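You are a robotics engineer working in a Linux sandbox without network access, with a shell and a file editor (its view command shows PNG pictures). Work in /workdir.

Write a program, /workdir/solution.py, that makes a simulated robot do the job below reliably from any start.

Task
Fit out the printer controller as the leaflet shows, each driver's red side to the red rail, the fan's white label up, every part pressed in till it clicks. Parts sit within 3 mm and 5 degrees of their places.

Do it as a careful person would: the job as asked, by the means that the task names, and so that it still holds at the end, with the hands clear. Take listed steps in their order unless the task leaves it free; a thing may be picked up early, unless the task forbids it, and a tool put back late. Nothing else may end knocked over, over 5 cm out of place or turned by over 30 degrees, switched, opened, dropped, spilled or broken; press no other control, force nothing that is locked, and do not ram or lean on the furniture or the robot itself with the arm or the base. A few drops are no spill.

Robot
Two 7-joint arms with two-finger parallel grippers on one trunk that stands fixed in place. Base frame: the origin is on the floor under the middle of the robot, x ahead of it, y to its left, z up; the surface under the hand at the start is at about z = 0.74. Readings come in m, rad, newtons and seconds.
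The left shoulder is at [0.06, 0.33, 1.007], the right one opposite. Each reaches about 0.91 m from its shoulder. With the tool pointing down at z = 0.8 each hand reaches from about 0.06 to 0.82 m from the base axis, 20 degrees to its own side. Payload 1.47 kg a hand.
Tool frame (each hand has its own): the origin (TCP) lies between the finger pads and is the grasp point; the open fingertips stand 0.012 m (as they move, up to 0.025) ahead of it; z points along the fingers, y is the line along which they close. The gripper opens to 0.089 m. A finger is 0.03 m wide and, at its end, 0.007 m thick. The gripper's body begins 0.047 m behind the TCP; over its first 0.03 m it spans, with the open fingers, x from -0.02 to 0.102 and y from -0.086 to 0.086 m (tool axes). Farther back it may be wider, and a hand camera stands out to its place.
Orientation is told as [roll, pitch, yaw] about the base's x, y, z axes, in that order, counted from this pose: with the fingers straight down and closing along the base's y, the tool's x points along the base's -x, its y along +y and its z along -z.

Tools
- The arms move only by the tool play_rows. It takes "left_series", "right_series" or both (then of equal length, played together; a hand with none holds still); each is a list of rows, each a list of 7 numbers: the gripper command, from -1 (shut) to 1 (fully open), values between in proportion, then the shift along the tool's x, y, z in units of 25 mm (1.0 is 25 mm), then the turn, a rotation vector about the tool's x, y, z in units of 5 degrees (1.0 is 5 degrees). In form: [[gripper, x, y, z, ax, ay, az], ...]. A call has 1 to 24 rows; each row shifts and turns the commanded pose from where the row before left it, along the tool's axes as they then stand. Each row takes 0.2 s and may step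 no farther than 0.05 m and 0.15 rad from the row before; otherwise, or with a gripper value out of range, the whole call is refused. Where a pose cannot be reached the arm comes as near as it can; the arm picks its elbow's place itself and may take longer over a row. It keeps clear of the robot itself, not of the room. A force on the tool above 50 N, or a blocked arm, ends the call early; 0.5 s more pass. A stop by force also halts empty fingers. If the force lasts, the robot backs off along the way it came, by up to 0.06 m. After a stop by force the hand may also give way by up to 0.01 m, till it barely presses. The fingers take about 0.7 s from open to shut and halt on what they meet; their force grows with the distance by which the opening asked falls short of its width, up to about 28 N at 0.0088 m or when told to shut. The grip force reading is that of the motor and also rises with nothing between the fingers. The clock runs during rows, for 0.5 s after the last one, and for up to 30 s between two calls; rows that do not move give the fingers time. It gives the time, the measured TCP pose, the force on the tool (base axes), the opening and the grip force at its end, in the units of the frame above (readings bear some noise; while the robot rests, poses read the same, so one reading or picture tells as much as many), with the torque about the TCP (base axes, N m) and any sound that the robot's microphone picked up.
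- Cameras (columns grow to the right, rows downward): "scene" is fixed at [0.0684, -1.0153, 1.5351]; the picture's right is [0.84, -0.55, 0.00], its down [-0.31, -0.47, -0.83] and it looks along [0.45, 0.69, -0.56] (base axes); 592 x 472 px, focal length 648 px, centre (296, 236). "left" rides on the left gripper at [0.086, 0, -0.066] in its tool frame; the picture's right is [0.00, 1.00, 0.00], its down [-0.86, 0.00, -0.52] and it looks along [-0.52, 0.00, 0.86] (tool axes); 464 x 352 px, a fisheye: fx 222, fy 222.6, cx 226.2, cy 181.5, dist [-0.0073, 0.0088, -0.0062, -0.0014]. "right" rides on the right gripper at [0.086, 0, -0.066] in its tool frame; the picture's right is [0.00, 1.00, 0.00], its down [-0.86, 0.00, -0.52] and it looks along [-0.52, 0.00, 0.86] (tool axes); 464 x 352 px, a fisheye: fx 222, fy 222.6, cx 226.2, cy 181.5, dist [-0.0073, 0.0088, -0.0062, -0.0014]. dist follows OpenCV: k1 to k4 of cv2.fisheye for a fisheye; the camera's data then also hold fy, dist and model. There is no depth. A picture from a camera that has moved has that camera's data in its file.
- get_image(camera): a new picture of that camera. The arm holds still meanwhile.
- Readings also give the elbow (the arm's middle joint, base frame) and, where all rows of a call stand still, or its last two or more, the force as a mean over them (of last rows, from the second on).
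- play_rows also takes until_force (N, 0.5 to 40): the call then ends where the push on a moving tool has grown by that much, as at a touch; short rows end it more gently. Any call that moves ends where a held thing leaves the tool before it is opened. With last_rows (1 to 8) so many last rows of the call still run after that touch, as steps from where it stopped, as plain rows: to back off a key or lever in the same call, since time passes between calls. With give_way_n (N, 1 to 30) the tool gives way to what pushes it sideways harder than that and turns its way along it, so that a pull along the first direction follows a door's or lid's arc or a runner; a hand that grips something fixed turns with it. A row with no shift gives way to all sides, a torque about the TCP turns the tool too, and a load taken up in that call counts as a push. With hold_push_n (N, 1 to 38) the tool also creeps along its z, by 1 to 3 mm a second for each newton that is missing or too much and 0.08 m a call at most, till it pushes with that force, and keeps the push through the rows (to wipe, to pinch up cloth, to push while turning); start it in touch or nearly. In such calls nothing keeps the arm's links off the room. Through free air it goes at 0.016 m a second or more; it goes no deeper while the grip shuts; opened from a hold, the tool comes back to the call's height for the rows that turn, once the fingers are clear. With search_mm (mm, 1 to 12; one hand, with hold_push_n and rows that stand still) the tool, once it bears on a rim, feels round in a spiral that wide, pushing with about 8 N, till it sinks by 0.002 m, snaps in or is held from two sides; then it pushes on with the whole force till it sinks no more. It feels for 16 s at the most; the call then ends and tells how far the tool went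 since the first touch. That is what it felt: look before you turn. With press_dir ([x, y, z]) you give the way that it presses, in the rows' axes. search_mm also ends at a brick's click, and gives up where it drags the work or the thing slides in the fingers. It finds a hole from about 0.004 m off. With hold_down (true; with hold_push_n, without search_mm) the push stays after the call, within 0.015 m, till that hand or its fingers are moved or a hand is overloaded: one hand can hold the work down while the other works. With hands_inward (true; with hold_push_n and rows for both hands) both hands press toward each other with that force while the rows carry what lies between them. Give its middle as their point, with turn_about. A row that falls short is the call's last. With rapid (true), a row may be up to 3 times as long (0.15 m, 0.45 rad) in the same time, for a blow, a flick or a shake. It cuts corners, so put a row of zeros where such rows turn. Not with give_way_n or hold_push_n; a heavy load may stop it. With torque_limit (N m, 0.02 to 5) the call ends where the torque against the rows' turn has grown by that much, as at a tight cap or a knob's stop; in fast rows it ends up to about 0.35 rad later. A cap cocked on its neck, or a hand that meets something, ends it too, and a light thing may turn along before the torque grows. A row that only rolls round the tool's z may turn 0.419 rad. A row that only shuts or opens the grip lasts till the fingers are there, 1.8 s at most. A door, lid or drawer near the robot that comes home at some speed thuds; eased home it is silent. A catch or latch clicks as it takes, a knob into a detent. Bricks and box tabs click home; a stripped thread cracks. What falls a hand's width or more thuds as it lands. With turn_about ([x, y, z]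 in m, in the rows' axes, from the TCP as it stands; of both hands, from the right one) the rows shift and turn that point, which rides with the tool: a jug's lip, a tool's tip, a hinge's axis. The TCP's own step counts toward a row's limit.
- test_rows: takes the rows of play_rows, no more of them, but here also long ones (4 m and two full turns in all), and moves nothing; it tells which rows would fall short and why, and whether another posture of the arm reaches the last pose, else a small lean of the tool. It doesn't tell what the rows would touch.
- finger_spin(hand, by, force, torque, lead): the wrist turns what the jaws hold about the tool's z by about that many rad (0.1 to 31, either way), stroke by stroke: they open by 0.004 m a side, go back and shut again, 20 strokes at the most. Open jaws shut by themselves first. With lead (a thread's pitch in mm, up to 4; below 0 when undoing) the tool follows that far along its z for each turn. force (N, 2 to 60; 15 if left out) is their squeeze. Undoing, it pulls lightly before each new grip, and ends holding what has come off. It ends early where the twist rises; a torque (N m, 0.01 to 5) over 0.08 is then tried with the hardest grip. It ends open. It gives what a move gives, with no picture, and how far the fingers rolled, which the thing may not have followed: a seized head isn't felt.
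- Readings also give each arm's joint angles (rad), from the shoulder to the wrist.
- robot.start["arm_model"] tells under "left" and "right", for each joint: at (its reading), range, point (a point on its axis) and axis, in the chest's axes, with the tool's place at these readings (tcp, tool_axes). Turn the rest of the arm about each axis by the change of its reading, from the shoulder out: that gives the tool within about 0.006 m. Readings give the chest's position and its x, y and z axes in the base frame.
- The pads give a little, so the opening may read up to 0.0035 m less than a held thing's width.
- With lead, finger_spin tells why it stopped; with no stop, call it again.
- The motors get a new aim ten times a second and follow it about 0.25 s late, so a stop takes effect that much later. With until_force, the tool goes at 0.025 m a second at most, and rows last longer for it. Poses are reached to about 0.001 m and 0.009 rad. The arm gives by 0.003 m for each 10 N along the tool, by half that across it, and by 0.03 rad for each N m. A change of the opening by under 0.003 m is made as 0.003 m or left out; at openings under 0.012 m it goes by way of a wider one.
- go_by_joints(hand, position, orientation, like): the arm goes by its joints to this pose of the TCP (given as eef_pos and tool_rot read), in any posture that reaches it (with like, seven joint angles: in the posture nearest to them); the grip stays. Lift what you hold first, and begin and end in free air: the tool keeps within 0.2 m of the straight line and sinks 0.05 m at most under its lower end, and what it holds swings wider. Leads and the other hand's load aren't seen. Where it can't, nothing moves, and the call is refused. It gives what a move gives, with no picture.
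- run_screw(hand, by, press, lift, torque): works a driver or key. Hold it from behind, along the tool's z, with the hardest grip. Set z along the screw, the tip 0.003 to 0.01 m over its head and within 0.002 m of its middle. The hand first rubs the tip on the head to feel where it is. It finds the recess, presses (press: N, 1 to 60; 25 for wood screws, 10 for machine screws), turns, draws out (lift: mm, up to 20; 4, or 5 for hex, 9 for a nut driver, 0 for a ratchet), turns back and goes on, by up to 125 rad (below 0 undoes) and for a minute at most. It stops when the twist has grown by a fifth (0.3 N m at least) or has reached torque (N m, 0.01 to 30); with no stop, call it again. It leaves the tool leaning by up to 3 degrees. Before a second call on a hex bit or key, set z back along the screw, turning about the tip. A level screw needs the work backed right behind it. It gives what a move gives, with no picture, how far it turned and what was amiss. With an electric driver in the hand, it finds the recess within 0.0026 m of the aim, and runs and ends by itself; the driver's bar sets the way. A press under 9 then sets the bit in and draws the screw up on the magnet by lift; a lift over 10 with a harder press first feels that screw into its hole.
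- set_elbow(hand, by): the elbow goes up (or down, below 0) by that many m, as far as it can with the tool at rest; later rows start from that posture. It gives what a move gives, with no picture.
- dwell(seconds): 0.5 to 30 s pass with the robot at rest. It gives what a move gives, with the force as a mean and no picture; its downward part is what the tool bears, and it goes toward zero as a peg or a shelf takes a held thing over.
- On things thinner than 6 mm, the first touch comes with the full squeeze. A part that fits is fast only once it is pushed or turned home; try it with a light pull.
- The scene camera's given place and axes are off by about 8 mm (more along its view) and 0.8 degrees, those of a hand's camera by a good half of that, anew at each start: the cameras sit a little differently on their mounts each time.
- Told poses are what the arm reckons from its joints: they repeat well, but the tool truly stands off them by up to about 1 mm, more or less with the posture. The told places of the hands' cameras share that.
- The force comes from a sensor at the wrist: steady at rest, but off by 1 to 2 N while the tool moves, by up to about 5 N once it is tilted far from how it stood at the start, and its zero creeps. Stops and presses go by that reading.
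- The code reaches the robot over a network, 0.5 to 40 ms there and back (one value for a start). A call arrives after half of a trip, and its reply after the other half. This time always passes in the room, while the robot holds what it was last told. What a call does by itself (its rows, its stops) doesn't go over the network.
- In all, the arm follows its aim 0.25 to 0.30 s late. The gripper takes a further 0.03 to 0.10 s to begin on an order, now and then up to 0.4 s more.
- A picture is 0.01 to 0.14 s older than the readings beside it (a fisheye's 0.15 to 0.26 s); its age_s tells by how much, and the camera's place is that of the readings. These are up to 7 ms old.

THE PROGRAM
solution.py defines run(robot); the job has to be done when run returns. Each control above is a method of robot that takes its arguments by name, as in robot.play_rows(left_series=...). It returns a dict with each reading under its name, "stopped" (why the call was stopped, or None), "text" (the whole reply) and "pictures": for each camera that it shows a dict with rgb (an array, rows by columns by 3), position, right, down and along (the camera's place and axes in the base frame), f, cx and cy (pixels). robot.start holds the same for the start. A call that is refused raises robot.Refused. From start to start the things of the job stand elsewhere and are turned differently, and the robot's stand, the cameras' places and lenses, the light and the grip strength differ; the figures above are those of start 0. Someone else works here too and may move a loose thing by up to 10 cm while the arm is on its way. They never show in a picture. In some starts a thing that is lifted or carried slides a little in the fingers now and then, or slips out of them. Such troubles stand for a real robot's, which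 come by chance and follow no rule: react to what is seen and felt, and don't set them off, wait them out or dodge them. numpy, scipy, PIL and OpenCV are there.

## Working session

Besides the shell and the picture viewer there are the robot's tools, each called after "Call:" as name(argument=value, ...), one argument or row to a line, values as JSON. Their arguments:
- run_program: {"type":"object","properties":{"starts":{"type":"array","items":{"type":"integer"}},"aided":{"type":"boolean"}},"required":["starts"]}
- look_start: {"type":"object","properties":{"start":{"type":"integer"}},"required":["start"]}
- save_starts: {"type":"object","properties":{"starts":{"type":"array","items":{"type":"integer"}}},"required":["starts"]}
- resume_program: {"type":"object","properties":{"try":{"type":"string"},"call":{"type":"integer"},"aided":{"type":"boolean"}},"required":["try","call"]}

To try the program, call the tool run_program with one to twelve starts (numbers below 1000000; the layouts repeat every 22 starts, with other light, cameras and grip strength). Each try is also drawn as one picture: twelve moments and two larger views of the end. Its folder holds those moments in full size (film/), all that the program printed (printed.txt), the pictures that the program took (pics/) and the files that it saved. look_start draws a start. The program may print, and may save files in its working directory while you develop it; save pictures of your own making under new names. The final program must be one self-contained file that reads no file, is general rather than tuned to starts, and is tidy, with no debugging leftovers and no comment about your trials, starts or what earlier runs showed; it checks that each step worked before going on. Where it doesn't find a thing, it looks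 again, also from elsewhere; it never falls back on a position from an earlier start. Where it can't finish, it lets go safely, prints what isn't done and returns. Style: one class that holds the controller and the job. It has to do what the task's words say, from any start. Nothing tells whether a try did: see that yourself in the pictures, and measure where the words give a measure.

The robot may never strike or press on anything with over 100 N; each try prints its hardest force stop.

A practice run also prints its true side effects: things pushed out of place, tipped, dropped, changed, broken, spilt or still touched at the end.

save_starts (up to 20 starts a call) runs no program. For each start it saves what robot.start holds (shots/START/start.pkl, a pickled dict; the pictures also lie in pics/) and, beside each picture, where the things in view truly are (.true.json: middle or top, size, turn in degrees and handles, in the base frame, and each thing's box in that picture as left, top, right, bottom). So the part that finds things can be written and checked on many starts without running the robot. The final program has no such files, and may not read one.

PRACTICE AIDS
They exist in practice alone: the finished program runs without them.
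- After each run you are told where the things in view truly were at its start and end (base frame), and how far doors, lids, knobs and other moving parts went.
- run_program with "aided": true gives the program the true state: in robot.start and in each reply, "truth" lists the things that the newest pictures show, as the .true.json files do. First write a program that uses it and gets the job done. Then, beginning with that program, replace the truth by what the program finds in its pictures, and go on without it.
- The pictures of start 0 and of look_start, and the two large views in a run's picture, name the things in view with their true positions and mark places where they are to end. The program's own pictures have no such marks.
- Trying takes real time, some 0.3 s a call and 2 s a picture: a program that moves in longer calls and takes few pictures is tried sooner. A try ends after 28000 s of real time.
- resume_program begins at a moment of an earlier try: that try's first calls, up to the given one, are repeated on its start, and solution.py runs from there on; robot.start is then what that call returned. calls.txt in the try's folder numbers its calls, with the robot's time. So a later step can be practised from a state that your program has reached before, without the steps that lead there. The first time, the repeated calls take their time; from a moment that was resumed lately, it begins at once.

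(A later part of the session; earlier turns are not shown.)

```bash
cd /workdir; cat src/a_geometry.py src/b_shapes.py src/d_grasps.py; cat src/dev_tail.py rep.py
```

```text
"""Fits out the printer controller: drivers, plugs, fuses, wifi module, lid and fan.

Things are found by matching drawn models of the kit against the hand cameras' pictures. A planner
chains grasps that stand each part up and bring it to its socket, where it is pressed till it clicks.
Poses are 4 x 4 matrices in metres; the shapes of the kit and the hand are given in millimetres.
"""
import functools
import itertools
from types import SimpleNamespace as Record

import cv2
import numpy as np
from scipy.spatial.transform import Rotation

MM = 1e-3
DEG = np.pi / 180
X, Y, Z = np.eye(3)
DOWN = np.diag([-1., 1., -1.])
SIDE = {'left': 1, 'right': -1}


# ---------------------------------------------------------------- poses

def rot(vector):
    vector = np.asarray(vector, float)
    return Rotation.from_rotvec(vector.reshape(-1, 3)).as_matrix().reshape(vector.shape + (3,))


def rotvec(T):
    return Rotation.from_matrix(T[..., :3, :3].reshape(-1, 3, 3)).as_rotvec().reshape(T.shape[:-2] + (3,))


def pose(rotation=np.eye(3), position=(0, 0, 0)):
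    T = np.zeros(np.broadcast_shapes(np.shape(rotation)[:-2], np.shape(position)[:-1]) + (4, 4))
    T[..., :3, :3], T[..., :3, 3], T[..., 3, 3] = rotation, position, 1
    return T


def inv(T):
    return np.linalg.inv(T)


def norm(vector):
    return np.linalg.norm(vector, axis=-1)


def put(T, points):
    return np.asarray(points) @ T[:3, :3].T + T[:3, 3]


def twist(x):
    return pose(rot(x[3:]), x[:3])


def untwist(T):
    return np.concatenate([T[..., :3, 3], rotvec(T)], -1)


def turned(angle):
    return pose(rot(np.multiply.outer(angle, Z)))


def shifted(T, offset):
    return pose(T[..., :3, :3], T[..., :3, 3] + offset)


def raised(T, height):
    return shifted(T, np.multiply.outer(height, Z))


def aligning(a, b):
    """The least rotation that brings direction a to direction b."""
    axis = np.cross(a, b)
    angle = np.arctan2(norm(axis), np.dot(a, b))
    return rot(angle * (axis / norm(axis) if norm(axis) > 1e-9 else X))


def levelled(T):
    return pose(aligning(T[:3, 2], Z) @ T[:3, :3], T[:3, 3])


def between(A, B, share):
    share = np.asarray(share)[..., None]
    return pose(A[:3, :3] @ rot(share * rotvec(inv(A) @ B)), A[:3, 3] + share * (B - A)[:3, 3])


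def tilt(T):
    return np.arccos(np.clip(T[..., 2, 2], -1, 1))


def lean(tool):
    return np.pi - tilt(tool)


def grid(*axes):
    return np.stack(np.meshgrid(*axes, indexing='ij'), -1).reshape(-1, len(axes))


# ---------------------------------------------------------------- arms

def arm_model(start, hand):
    data = start['arm_model'][hand]
    chest = pose(np.transpose(start['chest axes']), start['chest position'])
    axes = np.array(data['axis']) @ chest[:3, :3].T
    return Record(side=SIDE[hand], at=np.array(data['at']), limits=np.array(data['range']).T,
                  points=put(chest, data['point']), axes=axes / norm(axes)[:, None],
                  tool=chest @ pose(np.transpose(data['tool_axes']), data['tcp']))


def forward(arm, joints):
    """Tool poses and Jacobians (turns weighed as 0.3 m a radian) for rows of joint angles."""
    turns = rot((joints - arm.at)[..., None] * arm.axes)
    links = pose(turns, arm.points - np.einsum('njab,jb->nja', turns, arm.points))
    for j in range(1, 7):
        links[:, j] = links[:, j - 1] @ links[:, j]
    tools = links[:, 6] @ arm.tool
    axes = np.einsum('njab,jb->nja', links[..., :3, :3], arm.axes)
    points = np.einsum('njab,jb->nja', links[..., :3, :3], arm.points) + links[..., :3, 3]
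    jacobian = np.concatenate([np.cross(axes, tools[:, None, :3, 3] - points), .3 * axes], -1)
    return tools, jacobian.transpose(0, 2, 1)


def postures(arm, tools, near=None):
    """Elbow-up joint angles for tool poses, and how awkward each is (infinite when out of reach)."""
    wrist = tools[:, :3, 3] - .27 * tools[:, :3, 2] - arm.points[0]
    azimuth = np.arctan2(wrist[:, 1], wrist[:, 0])
    joints = np.tile([0, .3, 0, 1.6, 0, 1.3, 0.], (len(tools), 1))
    joints[:, 0] = np.clip(-arm.side * azimuth, -1.6, 1.6)
    roll = rotvec(inv(forward(arm, joints)[0]) @ tools)
    joints[:, 6] = roll @ (arm.axes[6] @ arm.tool[:3, :3])
    if near is not None:
        joints[:] = near
    for step in range(22):
        reached, jacobian = forward(arm, joints)
        error = np.c_[(tools - reached)[:, :3, 3], .3 * rotvec(tools @ inv(reached))]
        square = jacobian @ jacobian.transpose(0, 2, 1)
        wish = -joints * [0, 0, .4, 0, 0, 0, 0] * (step < 16)
        rest = error[..., None] - jacobian @ wish[..., None]
        change = wish + (jacobian.transpose(0, 2, 1) @ np.linalg.solve(square + 1e-4 * np.eye(6), rest))[..., 0]
        change /= np.maximum(1, abs(change).max(1, keepdims=True) / .5)
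        joints = np.clip(joints + change, *(arm.limits + [[.1], [-.1]]))
    room = np.minimum(joints - arm.limits[0], arm.limits[1] - joints).min(1)
    agility = np.sqrt(abs(np.linalg.eigvalsh(square)[:, 0]))
    cost = (.03 / np.maximum(agility, 1e-3)) ** 2 + 2 * np.maximum(0, .45 - room) + .05 * abs(joints[:, 4])
    body = wrist + arm.points[0]
    across = np.maximum(-body[:, 1] * arm.side, 0)
    free = (norm(body[:, :2]) > .24) & (norm(wrist[:, :2]) > .2) & (body[:, 0] > .1 + .45 * across) & (across < .3)
    return joints, np.where((norm(error) < .3 * MM) & (agility > .025) & (joints[:, 3] > .2) & free, cost, np.inf)


# ---------------------------------------------------------------- shapes of the kit and the hand

PALETTE = {
    'table': (.46, .54, .49), 'wood': (.63, .58, .46), 'grey': (.28, .28, .26), 'black': (.13, .13, .12),
    'dark': (.15, .19, .15), 'pins': (.24, .21, .13), 'silver': (.43, .44, .43), 'white': (.66, .66, .62),
    'pcb': (.12, .27, .18), 'green': (.19, .51, .28), 'blue': (.16, .34, .6), 'yellow': (.6, .49, .13),
    'red': (.58, .17, .14), 'orange': (.64, .39, .11), 'purple': (.34, .25, .4),
}
MATERIAL = {name: number for number, name in enumerate(PALETTE)}


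def span(length, middle=0):
    return middle - length / 2, middle + length / 2


def box(material, x, y, z, cuts=(), solid=True):
    """A box, less what lies beyond the planes in cuts (normal, point). Paint is not solid."""
    low, high = np.sort([x, y, z], 1).T
    planes = [np.c_[np.r_[np.eye(3), -np.eye(3)], np.r_[high, -low]]]
    planes += [[np.r_[normal, np.dot(normal, point)] / norm(normal)] for normal, point in cuts]
    return Record(material=material, planes=np.vstack(planes) * [1, 1, 1, MM], low=low * MM, high=high * MM, solid=solid)


def disc(material, axis, middle, radius, extent, solid=False):
    spans = [span(2 * radius, c) for c in middle]
    spans.insert(axis, extent)
    normals = [np.insert([np.cos(a), np.sin(a)], axis, 0) for a in DEG * np.array([30, 60, 120, 150, 210, 240, 300, 330])]
    return box(material, *spans, [(n, np.insert(np.array(middle, float), axis, 0) + radius * n) for n in normals], solid)


def frame(material, middle, inner, wall, z, bevel=0, rail=None):
    """Four walls round an opening; rail is the material of the wall on the -x side."""
    (x, y), (a, b), walls = middle, np.divide(inner, 2), []
    for s in (-1, 1):
        cut_x = [((-s, 0, 1), (x + s * a, 0, z[1] - bevel))] if bevel else []
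        cut_y = [((0, -s, 1), (0, y + s * b, z[1] - bevel))] if bevel else []
        walls += [box(rail if rail and s < 0 else material, (x + s * a, x + s * (a + wall)), span(2 * (b + wall), y), z, cut_x),
                  box(material, span(2 * (a + bevel), x), (y + s * b, y + s * (b + wall)), z, cut_y)]
    return walls


def model(solids):
    low, high = np.array([s.low for s in solids]), np.array([s.high for s in solids])
    counts = [len(s.planes) for s in solids]
    hard = np.array([s.solid for s in solids])
    corners = (low[:, None] + grid(*[(0, 1)] * 3) * (high - low)[:, None])[hard]
    return Record(planes=np.vstack([s.planes for s in solids]), first=np.r_[0, np.cumsum(counts)],
                  materials=np.repeat([MATERIAL[s.material] for s in solids], counts), corners=corners,
                  points=low[:, None] + grid(*[(0, .5, 1)] * 3) * (high - low)[:, None],
                  middle=(low[hard].min(0) + high[hard].max(0)) / 2, size=high[hard].max(0) - low[hard].min(0))


DRIVER_SOCKETS = [(-52 + 26 * i, 25) for i in range(5)]
PLUG_SOCKETS = [(-60 + 27 * i, -27) for i in range(3)]
FUSE_SOCKETS = [(24, -29), (57, -29)]
WIFI_SOCKET = (52, -3)
HOLDERS = {'plug holder': [(135, 25), (185, 25), (235, 25)], 'fuse holder': [(-130, -105), (-180, -105)],
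           'wifi holder': [(-235, -105)]}
BOARD = np.array([660, 280, 12]) * MM
CASE_RIM = 9.9
LID_TOP = 28


def case_model():
    solids = frame('grey', (0, 0), (164.3, 104.4), 1.9, (-10.5, CASE_RIM))
    solids += [box('grey', span(166), span(106), (-10.5, -8.5)), box('pcb', span(154.3), span(94.3), (-1.6, 0)),
               box('black', span(13.5, -5), span(13.5, -7), (0, 1.7))]
    solids += [disc('silver', 2, (-62 + 11 * i, -6), 3.1, (0, 5.2), True) for i in range(4)]
    solids += frame('white', WIFI_SOCKET, (20.6, 2.4), 3.1, (0, 7.9), 1.2)
    for (x, y), colour in zip(DRIVER_SOCKETS, ['blue'] * 3 + ['yellow'] * 2):
        solids += frame('black', (x, y), (13.6, 19.2), 3.05, (0, 8), 1.4, 'red')
        solids.append(box(colour, span(19.3, x), span(6.3, 8.85), (0, .1), solid=False))
    for x, y in PLUG_SOCKETS:
        solids += frame('green', (x, y), (14.3, 8.3), 3.2, (0, 8.9), 1.3)
        solids.append(box('pcb', span(14.3, x), span(8.3, y), (0, .1), solid=False))
    for (x, y), colour in zip(FUSE_SOCKETS, ('red', 'blue')):
        solids += frame('black', (x, y), (15.1, 2.3), 3.05, (0, 7.8), 1.2)
        solids += [box(colour, span(21, x), span(6.4, -40.2), (0, .1), solid=False),
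                   box('black', span(15.1, x), span(2.3, y), (0, .1), solid=False)]
    return model(solids)


def holder_model(inner):
    return model(frame('grey', (0, 0), inner, 3.2, (0, 8.5), .8) + [box('wood', span(inner[0]), span(inner[1]), (0, .1), solid=False)])


def driver_model(colour):
    return model([box('pins', span(13.2), span(18.8), (0, 5.9)), box(colour, span(15.1), span(20.6), (5.65, 8.9)),
                  box('red', (-8.2, -4.5), span(20.7), (5.45, 9.4)), box('black', (4.5, 8.2), span(20.7), (5.45, 9.4)),
                  box(colour, span(10.7), span(13.9), (5.9, 22.3))])


def plug_model():
    solids = [box('green', span(13.8), span(7.85), (0, 9.2)), box('green', span(17.3), span(12.7), (8.2, 22.6))]
    for s in (-1, 1):
        solids += [disc('dark', 1, (s * 4.05, 15.9), 2, span(16)),
                   box('dark', span(4.3, s * 4.1), span(4.2), (21.6, 22.7), solid=False)]
    return model(solids)


def fuse_model(colour):
    return model([box('silver', span(14.4), span(1.8), (0, 7.3)), box(colour, span(18.8), span(4.8), (6.3, 18.8))])


def wifi_model():
    return model([box('black', span(20), span(2), (0, 11.9)), box('purple', span(24.4), span(1.8), (10, 28)),
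                  box('silver', span(16.2), span(5.2), (13.5, 21.2)), box('black', span(24.4), span(4.8), (7.6, 11.9))])


def lid_model():
    solids = [box('orange', span(168), span(108), (0, LID_TOP)), box('orange', span(160), span(100), (-6, 0)),
              disc('dark', 2, (0, 0), 16.4, (27, 28.1))]
    solids += frame('orange', (0, 0), (40.8, 40.8), 3, (27, 38), 1)
    solids += [box('dark', span(1.5, s * (40 + 7 * i)), span(60), (27, 28.1), solid=False) for s in (-1, 1) for i in range(6)]
    return model(solids)


def fan_model():
    return model([box('black', span(40), span(40), (0, 19.9)), disc('black', 2, (0, 0), 17.9, (1, 19.95)),
                  disc('white', 2, (0, 0), 7.7, (1, 20.1))])


def tip_reach(width):
    """How far the fingertips stand ahead of the TCP at an opening (mm)."""
    return np.sqrt(55 ** 2 - ((width - 17) / 2) ** 2) - 29.9


def finger_model(width):
    tip, a, solids = tip_reach(width), width / 2, []
    for s in (-1, 1):
        for half, y, z in ((14.7, (a, a + 2.2), (tip - 39.2, tip - 1.6)), (15.5, (a + 2.2, a + 7.2), (tip - 40.2, tip))):
            bevels = [((k, 0, 1), (k * (half - 2.4), 0, z[1])) for k in (-1, 1)]
            solids.append(box('black', span(2 * half), np.multiply(s, y), z, bevels))
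        solids += [box('black', span(15.2), (s * (a + 6), s * (a + 14)), (tip - 50, tip - 12)),
                   disc('black', 0, (s * (a + 10.9), tip - 46.3), 5.15, span(27.9))]
    return model(solids)


def shell(boxes, step):
    """Points on the faces of boxes (mm)."""
    points = []
    for spans in boxes:
        low, high = np.sort(spans, 1).T
        inside = grid(*[np.linspace(a, b, int(np.ceil((b - a) / step)) + 1) for a, b in zip(low, high)])
        points.append(inside[(np.isclose(inside, low) | np.isclose(inside, high)).any(1)])
    return np.vstack(points) * MM


@functools.lru_cache(None)
def hand_outline(width, opening):
    """Points on the fingers, as they sweep from opening to width, and on the rest of the hand."""
    tip, a, b = tip_reach(width), width / 2, opening / 2
    fingers = [(span(30), (s * (a + 1), s * (b + 7.2)), (tip - 24, tip)) for s in (-1, 1)]
    fingers += [(span(15.2), (s * (b + 10), s * (b + 14)), (tip - 24, tip - 12)) for s in (-1, 1)]
    body = [(span(24), (s * (a + 4), s * (b + 12)), (tip - 42, tip - 26)) for s in (-1, 1)]
    body += [(span(30), span(2 * b + 44), (-47, tip - 44)), (span(40), span(2 * b + 84), (-77, -44)),
             (span(76), span(104), (-130, -68)), ((-58, -35), span(32), (-120, -83)), ((35, 109), span(44), (-105, -60))]
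    return shell(fingers, 4.5), np.r_[shell(body, 15), shell([(span(100), span(110), (-320, -130))], 50)]


def kind(shape, colour, rests, turns=2, sockets=(), slack=None, holder=None, perch=0.):
    """rests: the directions that may point up on a flat top; turns: the order of its symmetry;
    slack: the tilt (degrees) from which it falls upright; perch: its height when it stands in its holder."""
    return Record(model=shape, colour=MATERIAL[colour], rests=[np.divide(up, norm(up)) for up in rests], turns=turns,
                  sockets=sockets, slack=slack, holder=holder, perch=perch * MM, large=shape.size[0] > .1,
                  hull=shell([np.transpose([shape.middle - shape.size / 2, shape.middle + shape.size / 2]) / MM], 12),
                  groups=None, stances=None)


DRIVER_RESTS = [Z, (1, 0, -.225), (-1, 0, -.225), (0, 1, -.265), (0, -1, -.265), -Z]
KINDS = {
    'case': kind(case_model(), 'pcb', [Z], 1),
    'blue driver': kind(driver_model('blue'), 'blue', DRIVER_RESTS, 1, DRIVER_SOCKETS[:3], slack=18),
    'yellow driver': kind(driver_model('yellow'), 'yellow', DRIVER_RESTS, 1, DRIVER_SOCKETS[3:], slack=18),
    'plug': kind(plug_model(), 'green', [Z, Y, X, -Z], 2, PLUG_SOCKETS, slack=6),
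    'red fuse': kind(fuse_model('red'), 'red', [Y, X, -Z], 2, FUSE_SOCKETS[:1], holder='fuse holder', perch=2),
    'blue fuse': kind(fuse_model('blue'), 'blue', [Y, X, -Z], 2, FUSE_SOCKETS[1:], holder='fuse holder', perch=2),
    'wifi module': kind(wifi_model(), 'purple', [Y, X], 2, [WIFI_SOCKET], holder='wifi holder', perch=1),
    'lid': kind(lid_model(), 'orange', [Z], 2, [(0, 0)]),
    'fan': kind(fan_model(), 'black', [Z, X, -Z], 4, [(0, 0)]),
    'plug holder': kind(holder_model((15.3, 9.3)), 'grey', [Z]),
    'fuse holder': kind(holder_model((15.9, 3.3)), 'grey', [Z]),
    'wifi holder': kind(holder_model((21.9, 3.4)), 'grey', [Z]),
}
PARTS = [name for name in KINDS if KINDS[name].sockets]


def same_colour(name):
    return [other for other in KINDS if KINDS[other].colour == KINDS[name].colour]


def resting(shape, rotation, place):
    """Poses in which the shape's middle lies over place and its lowest corner at place's height."""
    offset = rotation @ shape.middle
    offset[..., 2] = (rotation[..., 2, :] @ shape.corners.reshape(-1, 3).T).min(-1)
    return pose(rotation, place - offset)



# ---------------------------------------------------------------- grasps

def pad_contact(face):
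    """For each place of a pad's tip over a depth raster of 0.5 mm: the level it meets and the area (mm2) it touches."""
    level = cv2.dilate(face, np.ones((73, 61), np.uint8), anchor=(30, 72))
    area = np.zeros_like(face)
    for height in np.unique(face)[1:]:
        touched = cv2.boxFilter(np.float32(face > height - .35), -1, (61, 73), anchor=(30, 72), normalize=False,
                                borderType=cv2.BORDER_CONSTANT)
        area[level == height] = touched[level == height] / 4
    near = np.ones((5, 5), np.uint8)
    return level, cv2.erode(area, near) * (cv2.dilate(level, near) - cv2.erode(level, near) < .4)


def grasp_groups(shape):
    """The ways to pinch a shape that hold with an error of 1 mm, grouped by the tool's turn and the width."""
    low, high, middle = shape.corners[:, 0] / MM, shape.corners[:, 7] / MM, shape.middle / MM
    half = int(min(norm(shape.size) / MM / 2, 36)) + 14
    steps, groups = np.arange(-half, half + .1, .5), []
    for axis, closing in enumerate(np.eye(3)):
        others = [k for k in range(3) if k != axis]
        narrow = high[:, axis] - low[:, axis] < 80
        opening = max(high[narrow, axis].max() - low[narrow, axis].min() + 4.5, 12.5)
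        for angle in np.arange(0, 360, 5) * DEG:
            along = rot(angle * closing) @ (Y if axis == 2 else -Z)
            across = np.cross(closing, along)
            raster = middle + steps[:, None, None] * along + steps[:, None] * across
            inside = np.all([(raster[..., k, None] >= low[:, k]) & (raster[..., k, None] <= high[:, k]) for k in others], 0)
            (a, area_a), (b, area_b) = (pad_contact(np.float32(np.where(inside, side, -99).max(-1)))
                                        for side in (high[:, axis], -low[:, axis]))
            raster[..., axis] = (a - b) / 2
            depth = steps[inside.any((1, 2))].max() + 4
            keep = np.ix_(np.flatnonzero(steps < depth)[::2], np.flatnonzero(steps % 1.5 == 0))
            widths, areas, places = np.round(a + b)[keep], np.minimum(area_a, area_b)[keep], raster[keep]
            for rounded in np.unique(widths[(areas > 4) & (widths < 80) & (widths > (axis == 2) * (opening - 6))]):
                chosen = (widths == rounded) & (areas > 4)
                width = float((a + b)[keep][chosen].max())
                groups += [Record(turn=np.transpose([s * across, s * closing, along]), width=width, opening=opening,
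                                  places=(places[chosen] - tip_reach(width) * along) * MM, cost=14 / areas[chosen] + (width < 4))
                           for s in (1, -1)]
    return groups


import pickle,time,traceback,resource
np.set_printoptions(suppress=True,linewidth=200,precision=1)
def eul(T): return (Rotation.from_matrix(T[:3,:3]@DOWN).as_euler('ZYX')/DEG).round().astype(int)
class Dev(Fitter):
    def __init__(s,robot):
        super().__init__(robot); s.out=open('log.txt','w'); s.log=[]; s.n=0; s.tr=[]; s.fin=''; s.ev=[]; s.p=[]
    def say(s,*a): print('[%d/%d]'%(s.n,len(s.log)),*a,flush=True,file=s.out)
    def err(s,t):
        c=[k for k in s.tr if 'size' in k and t.name.split()[-1].replace('module','wifi') in k['name'].replace('lid fan','fan')]
        if not c: return ''
        k=min(c,key=lambda k:norm(k['centre']-s.middle(t))); return 'TRUE%s t%d'%((s.middle(t)-k['centre'])*1e3,k['tilt'])
    def d(s,t): return 'None' if t is None else '%s%s@%s t%d s%.1f %s'%(t.name,'(odd)' if t.odd else '',(s.middle(t)*1e3).round().astype(int),tilt(t.pose)/DEG,t.sureness,s.err(t))
    def note(s,w,*a):
        mm=lambda T:untwist(T)/np.repeat([MM,DEG],3)
        if w=='travel': return
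        elif w=='finalists': s.fin=' '.join('%s%d:t%d'%('o'*t.odd,t.merit-max(k.merit for k in a[0]),tilt(t.pose)/DEG) for t in sorted(a[0],key=lambda t:-t.merit))
        elif w=='inspect': s.say('inspect',s.d(a[0]) if a[1] else a[0].name+' NOT FOUND','|',s.fin[:60])
        elif w=='track': s.say('  track',s.d(a[0]),'moved',(s.middle(a[0])-put(a[1],a[0].kind.model.middle))*1e3,rotvec(a[0].pose@inv(a[1]))/DEG,'s%.1f a%d'%a[2:])
        elif w=='track lost': s.say('  TRACK LOST',s.d(a[0]),'s%.1f a%d'%a[1:])
        elif w=='survey': s.say('survey',*['\n     '+s.d(t) for t in s.things[6:]])
        elif w=='plan':
            t,m=a; s.say(' plan',t.name,'NONE' if m is None else '%s w%.0f %s>%s t%d gap%.1f %s c%.1f'%(m.hand,m.width,eul(t.pose@m.grasp),eul(m.end@m.grasp)[:2],tilt(m.end)/DEG,m.gap*1e3,'SEAT' if m.seat else 'holder' if m.base else (m.end[:2,3]*1e3).round(),m.cost))
        elif w in('lower','drag'): s.say(' ',w,(s.tool(a[0])-a[1])[:3,3]*1e3,rotvec(s.tool(a[0])@inv(a[1]))/DEG,'F',np.array(s.reading[a[0]+'_force']),'stop' if s.reading['stopped'] else '','w%.1f'%s.width(a[0])); s.goal=a[1]
        elif w=='press': s.say('  press',a[1],(s.tool(a[0])-s.goal)[:3,3]*1e3,rotvec(s.tool(a[0])@inv(s.goal))/DEG,'F',np.array(s.reading[a[0]+'_force']),'CLICK' if s.clicked else '')
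        elif w=='gripped': s.say('  gripped %.1f want %.1f'%(s.width(a[0]),a[1].width))
        elif w=='set down': s.say('  set down',s.d(a[1]),'ok' if a[0].inspected else 'UNSURE',(s.middle(a[1])-put(a[2],a[0].kind.model.middle))*1e3 if a[1] else '',s.fin)
        elif w=='slide': s.say('  slide',a[1]/[MM,MM,DEG],s.err(a[0]))
        elif w=='confirm': s.say('  confirm',s.d(a[0]),'off',mm(inv(a[1].pose)@a[0].pose),'s%.1f'%a[2],'yaw',[(k['yaw'],k['tilt']) for k in s.tr if 'size' in k and norm(k['centre']-s.middle(a[0]))<.005],round(np.arctan2(*a[0].pose[1::-1,0])/DEG))
        elif w=='case': s.say('case shift',a[0]*1e3,[t.name for t in a[1]])
        elif w=='dropped': s.say('DROPPED',a[0].name)
        else: s.say(w.upper(),*a)
        if w in('track','inspect','slide','confirm','set down','survey','plan','track lost'): s.ev.append((w,s.n,len(s.log),[(t.name,t.pose,t.odd,t.inspected,t.seat and (t.seat.base,t.seat.pose),t is s.held,t is a[0] if a else False) for t in s.things]))
    def set_aside(s,thing,move): s.say('SET ASIDE',thing.name,'w%.1f'%s.width(move.hand)); return super().set_aside(thing,move)
    def overview(s,shift=0.): s.say('OVERVIEW'); return super().overview(shift)
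    def call(s,control,**k):
        s.n+=1; ok=super().call(control,**k)
        if s.reading.get('heard') and s.reading['heard']!='snap': s.say('   HEARD',s.reading['heard'])
        if not ok and 'as much as was asked' not in s.reading['stopped']: s.say('   STOP',control,s.reading['stopped'][:150])
        return ok
    def travel(s,hand,target):
        ok=super().travel(hand,target)
        if not ok: s.say('   TRAVEL FAILED',hand,target[:3,3]*1e3,eul(target),'at',s.tool(hand)[:3,3]*1e3,eul(s.tool(hand)))
        return ok
    def snap(s,hand):
        r=s.robot.get_image(camera=hand); p=r['pictures'][hand]; s.n+=1
        s.log.append(dict(hand=hand,tool=s.tool(hand),width=s.width(hand),tag=None,truth=r.get('truth')))
        s.tr=(s.tr if len(s.log)<9 else [])+(r.get('truth') or [])
        return Record(hand=hand,lens=s.lenses[hand],image=p['rgb']*np.float32(s.gains[hand]/255),tool=s.tool(hand),fingers=finger_model(s.width(hand)))
def run(robot):
    t0=time.time(); f=Dev(robot)
    try: f.run()
    except Exception as e: open('trace.txt','w').write(traceback.format_exc()); print('Traceback',repr(e),[x.lineno for x in traceback.extract_tb(e.__traceback__)])
    finally:
        print('calls',f.n,'pics',len(f.log),'cpu %.0f'%time.process_time(),'clock',f.reading['clock'],'MB',resource.getrusage(0).ru_maxrss//1024,'real %.0f'%(time.time()-t0))
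        st={k:v for k,v in robot.start.items() if k!='text'}; pickle.dump(dict(start=st,log=f.log,ev=f.ev,state=(f.mounts,f.gains,f.board,f.ground,f.table)),open('log.pkl','wb'))
# rep.py NNN : one line per try plus its anomalies
import sys,glob,re
for d in sorted(glob.glob('/workdir/runs/%s_*'%sys.argv[1] if sys.argv[1]!='m' else '/workdir/tmp/mock_*')):
    T=open(d+'/log.txt').read()+open(d+'/printed.txt').read(); L=T.splitlines(); n=int(d.split('start')[1])
    c=lambda w:len(re.findall(w,T))
    print(d.split('/')[-1],'L%d'%(n%22),'fitted',c('FITTED'),*['%s:%d'%(k,c(w)) for k,w in dict(grips='gripped',drop='DROPPED',aside='SET ASIDE',lost='TRACK LOST',notfound='NOT FOUND',none=' NONE',over='OVERVIEW',refused='REFUSED',tfail='TRAVEL FAILED',stop='STOP',noclick='press 38.*\\] $|press 38[^C\n]*\n',case='case shift',err='Traceback').items() if c(w)],'|',L[-1][:70],'|',L[-2][:60] if 'Not' in L[-2] else '')
```

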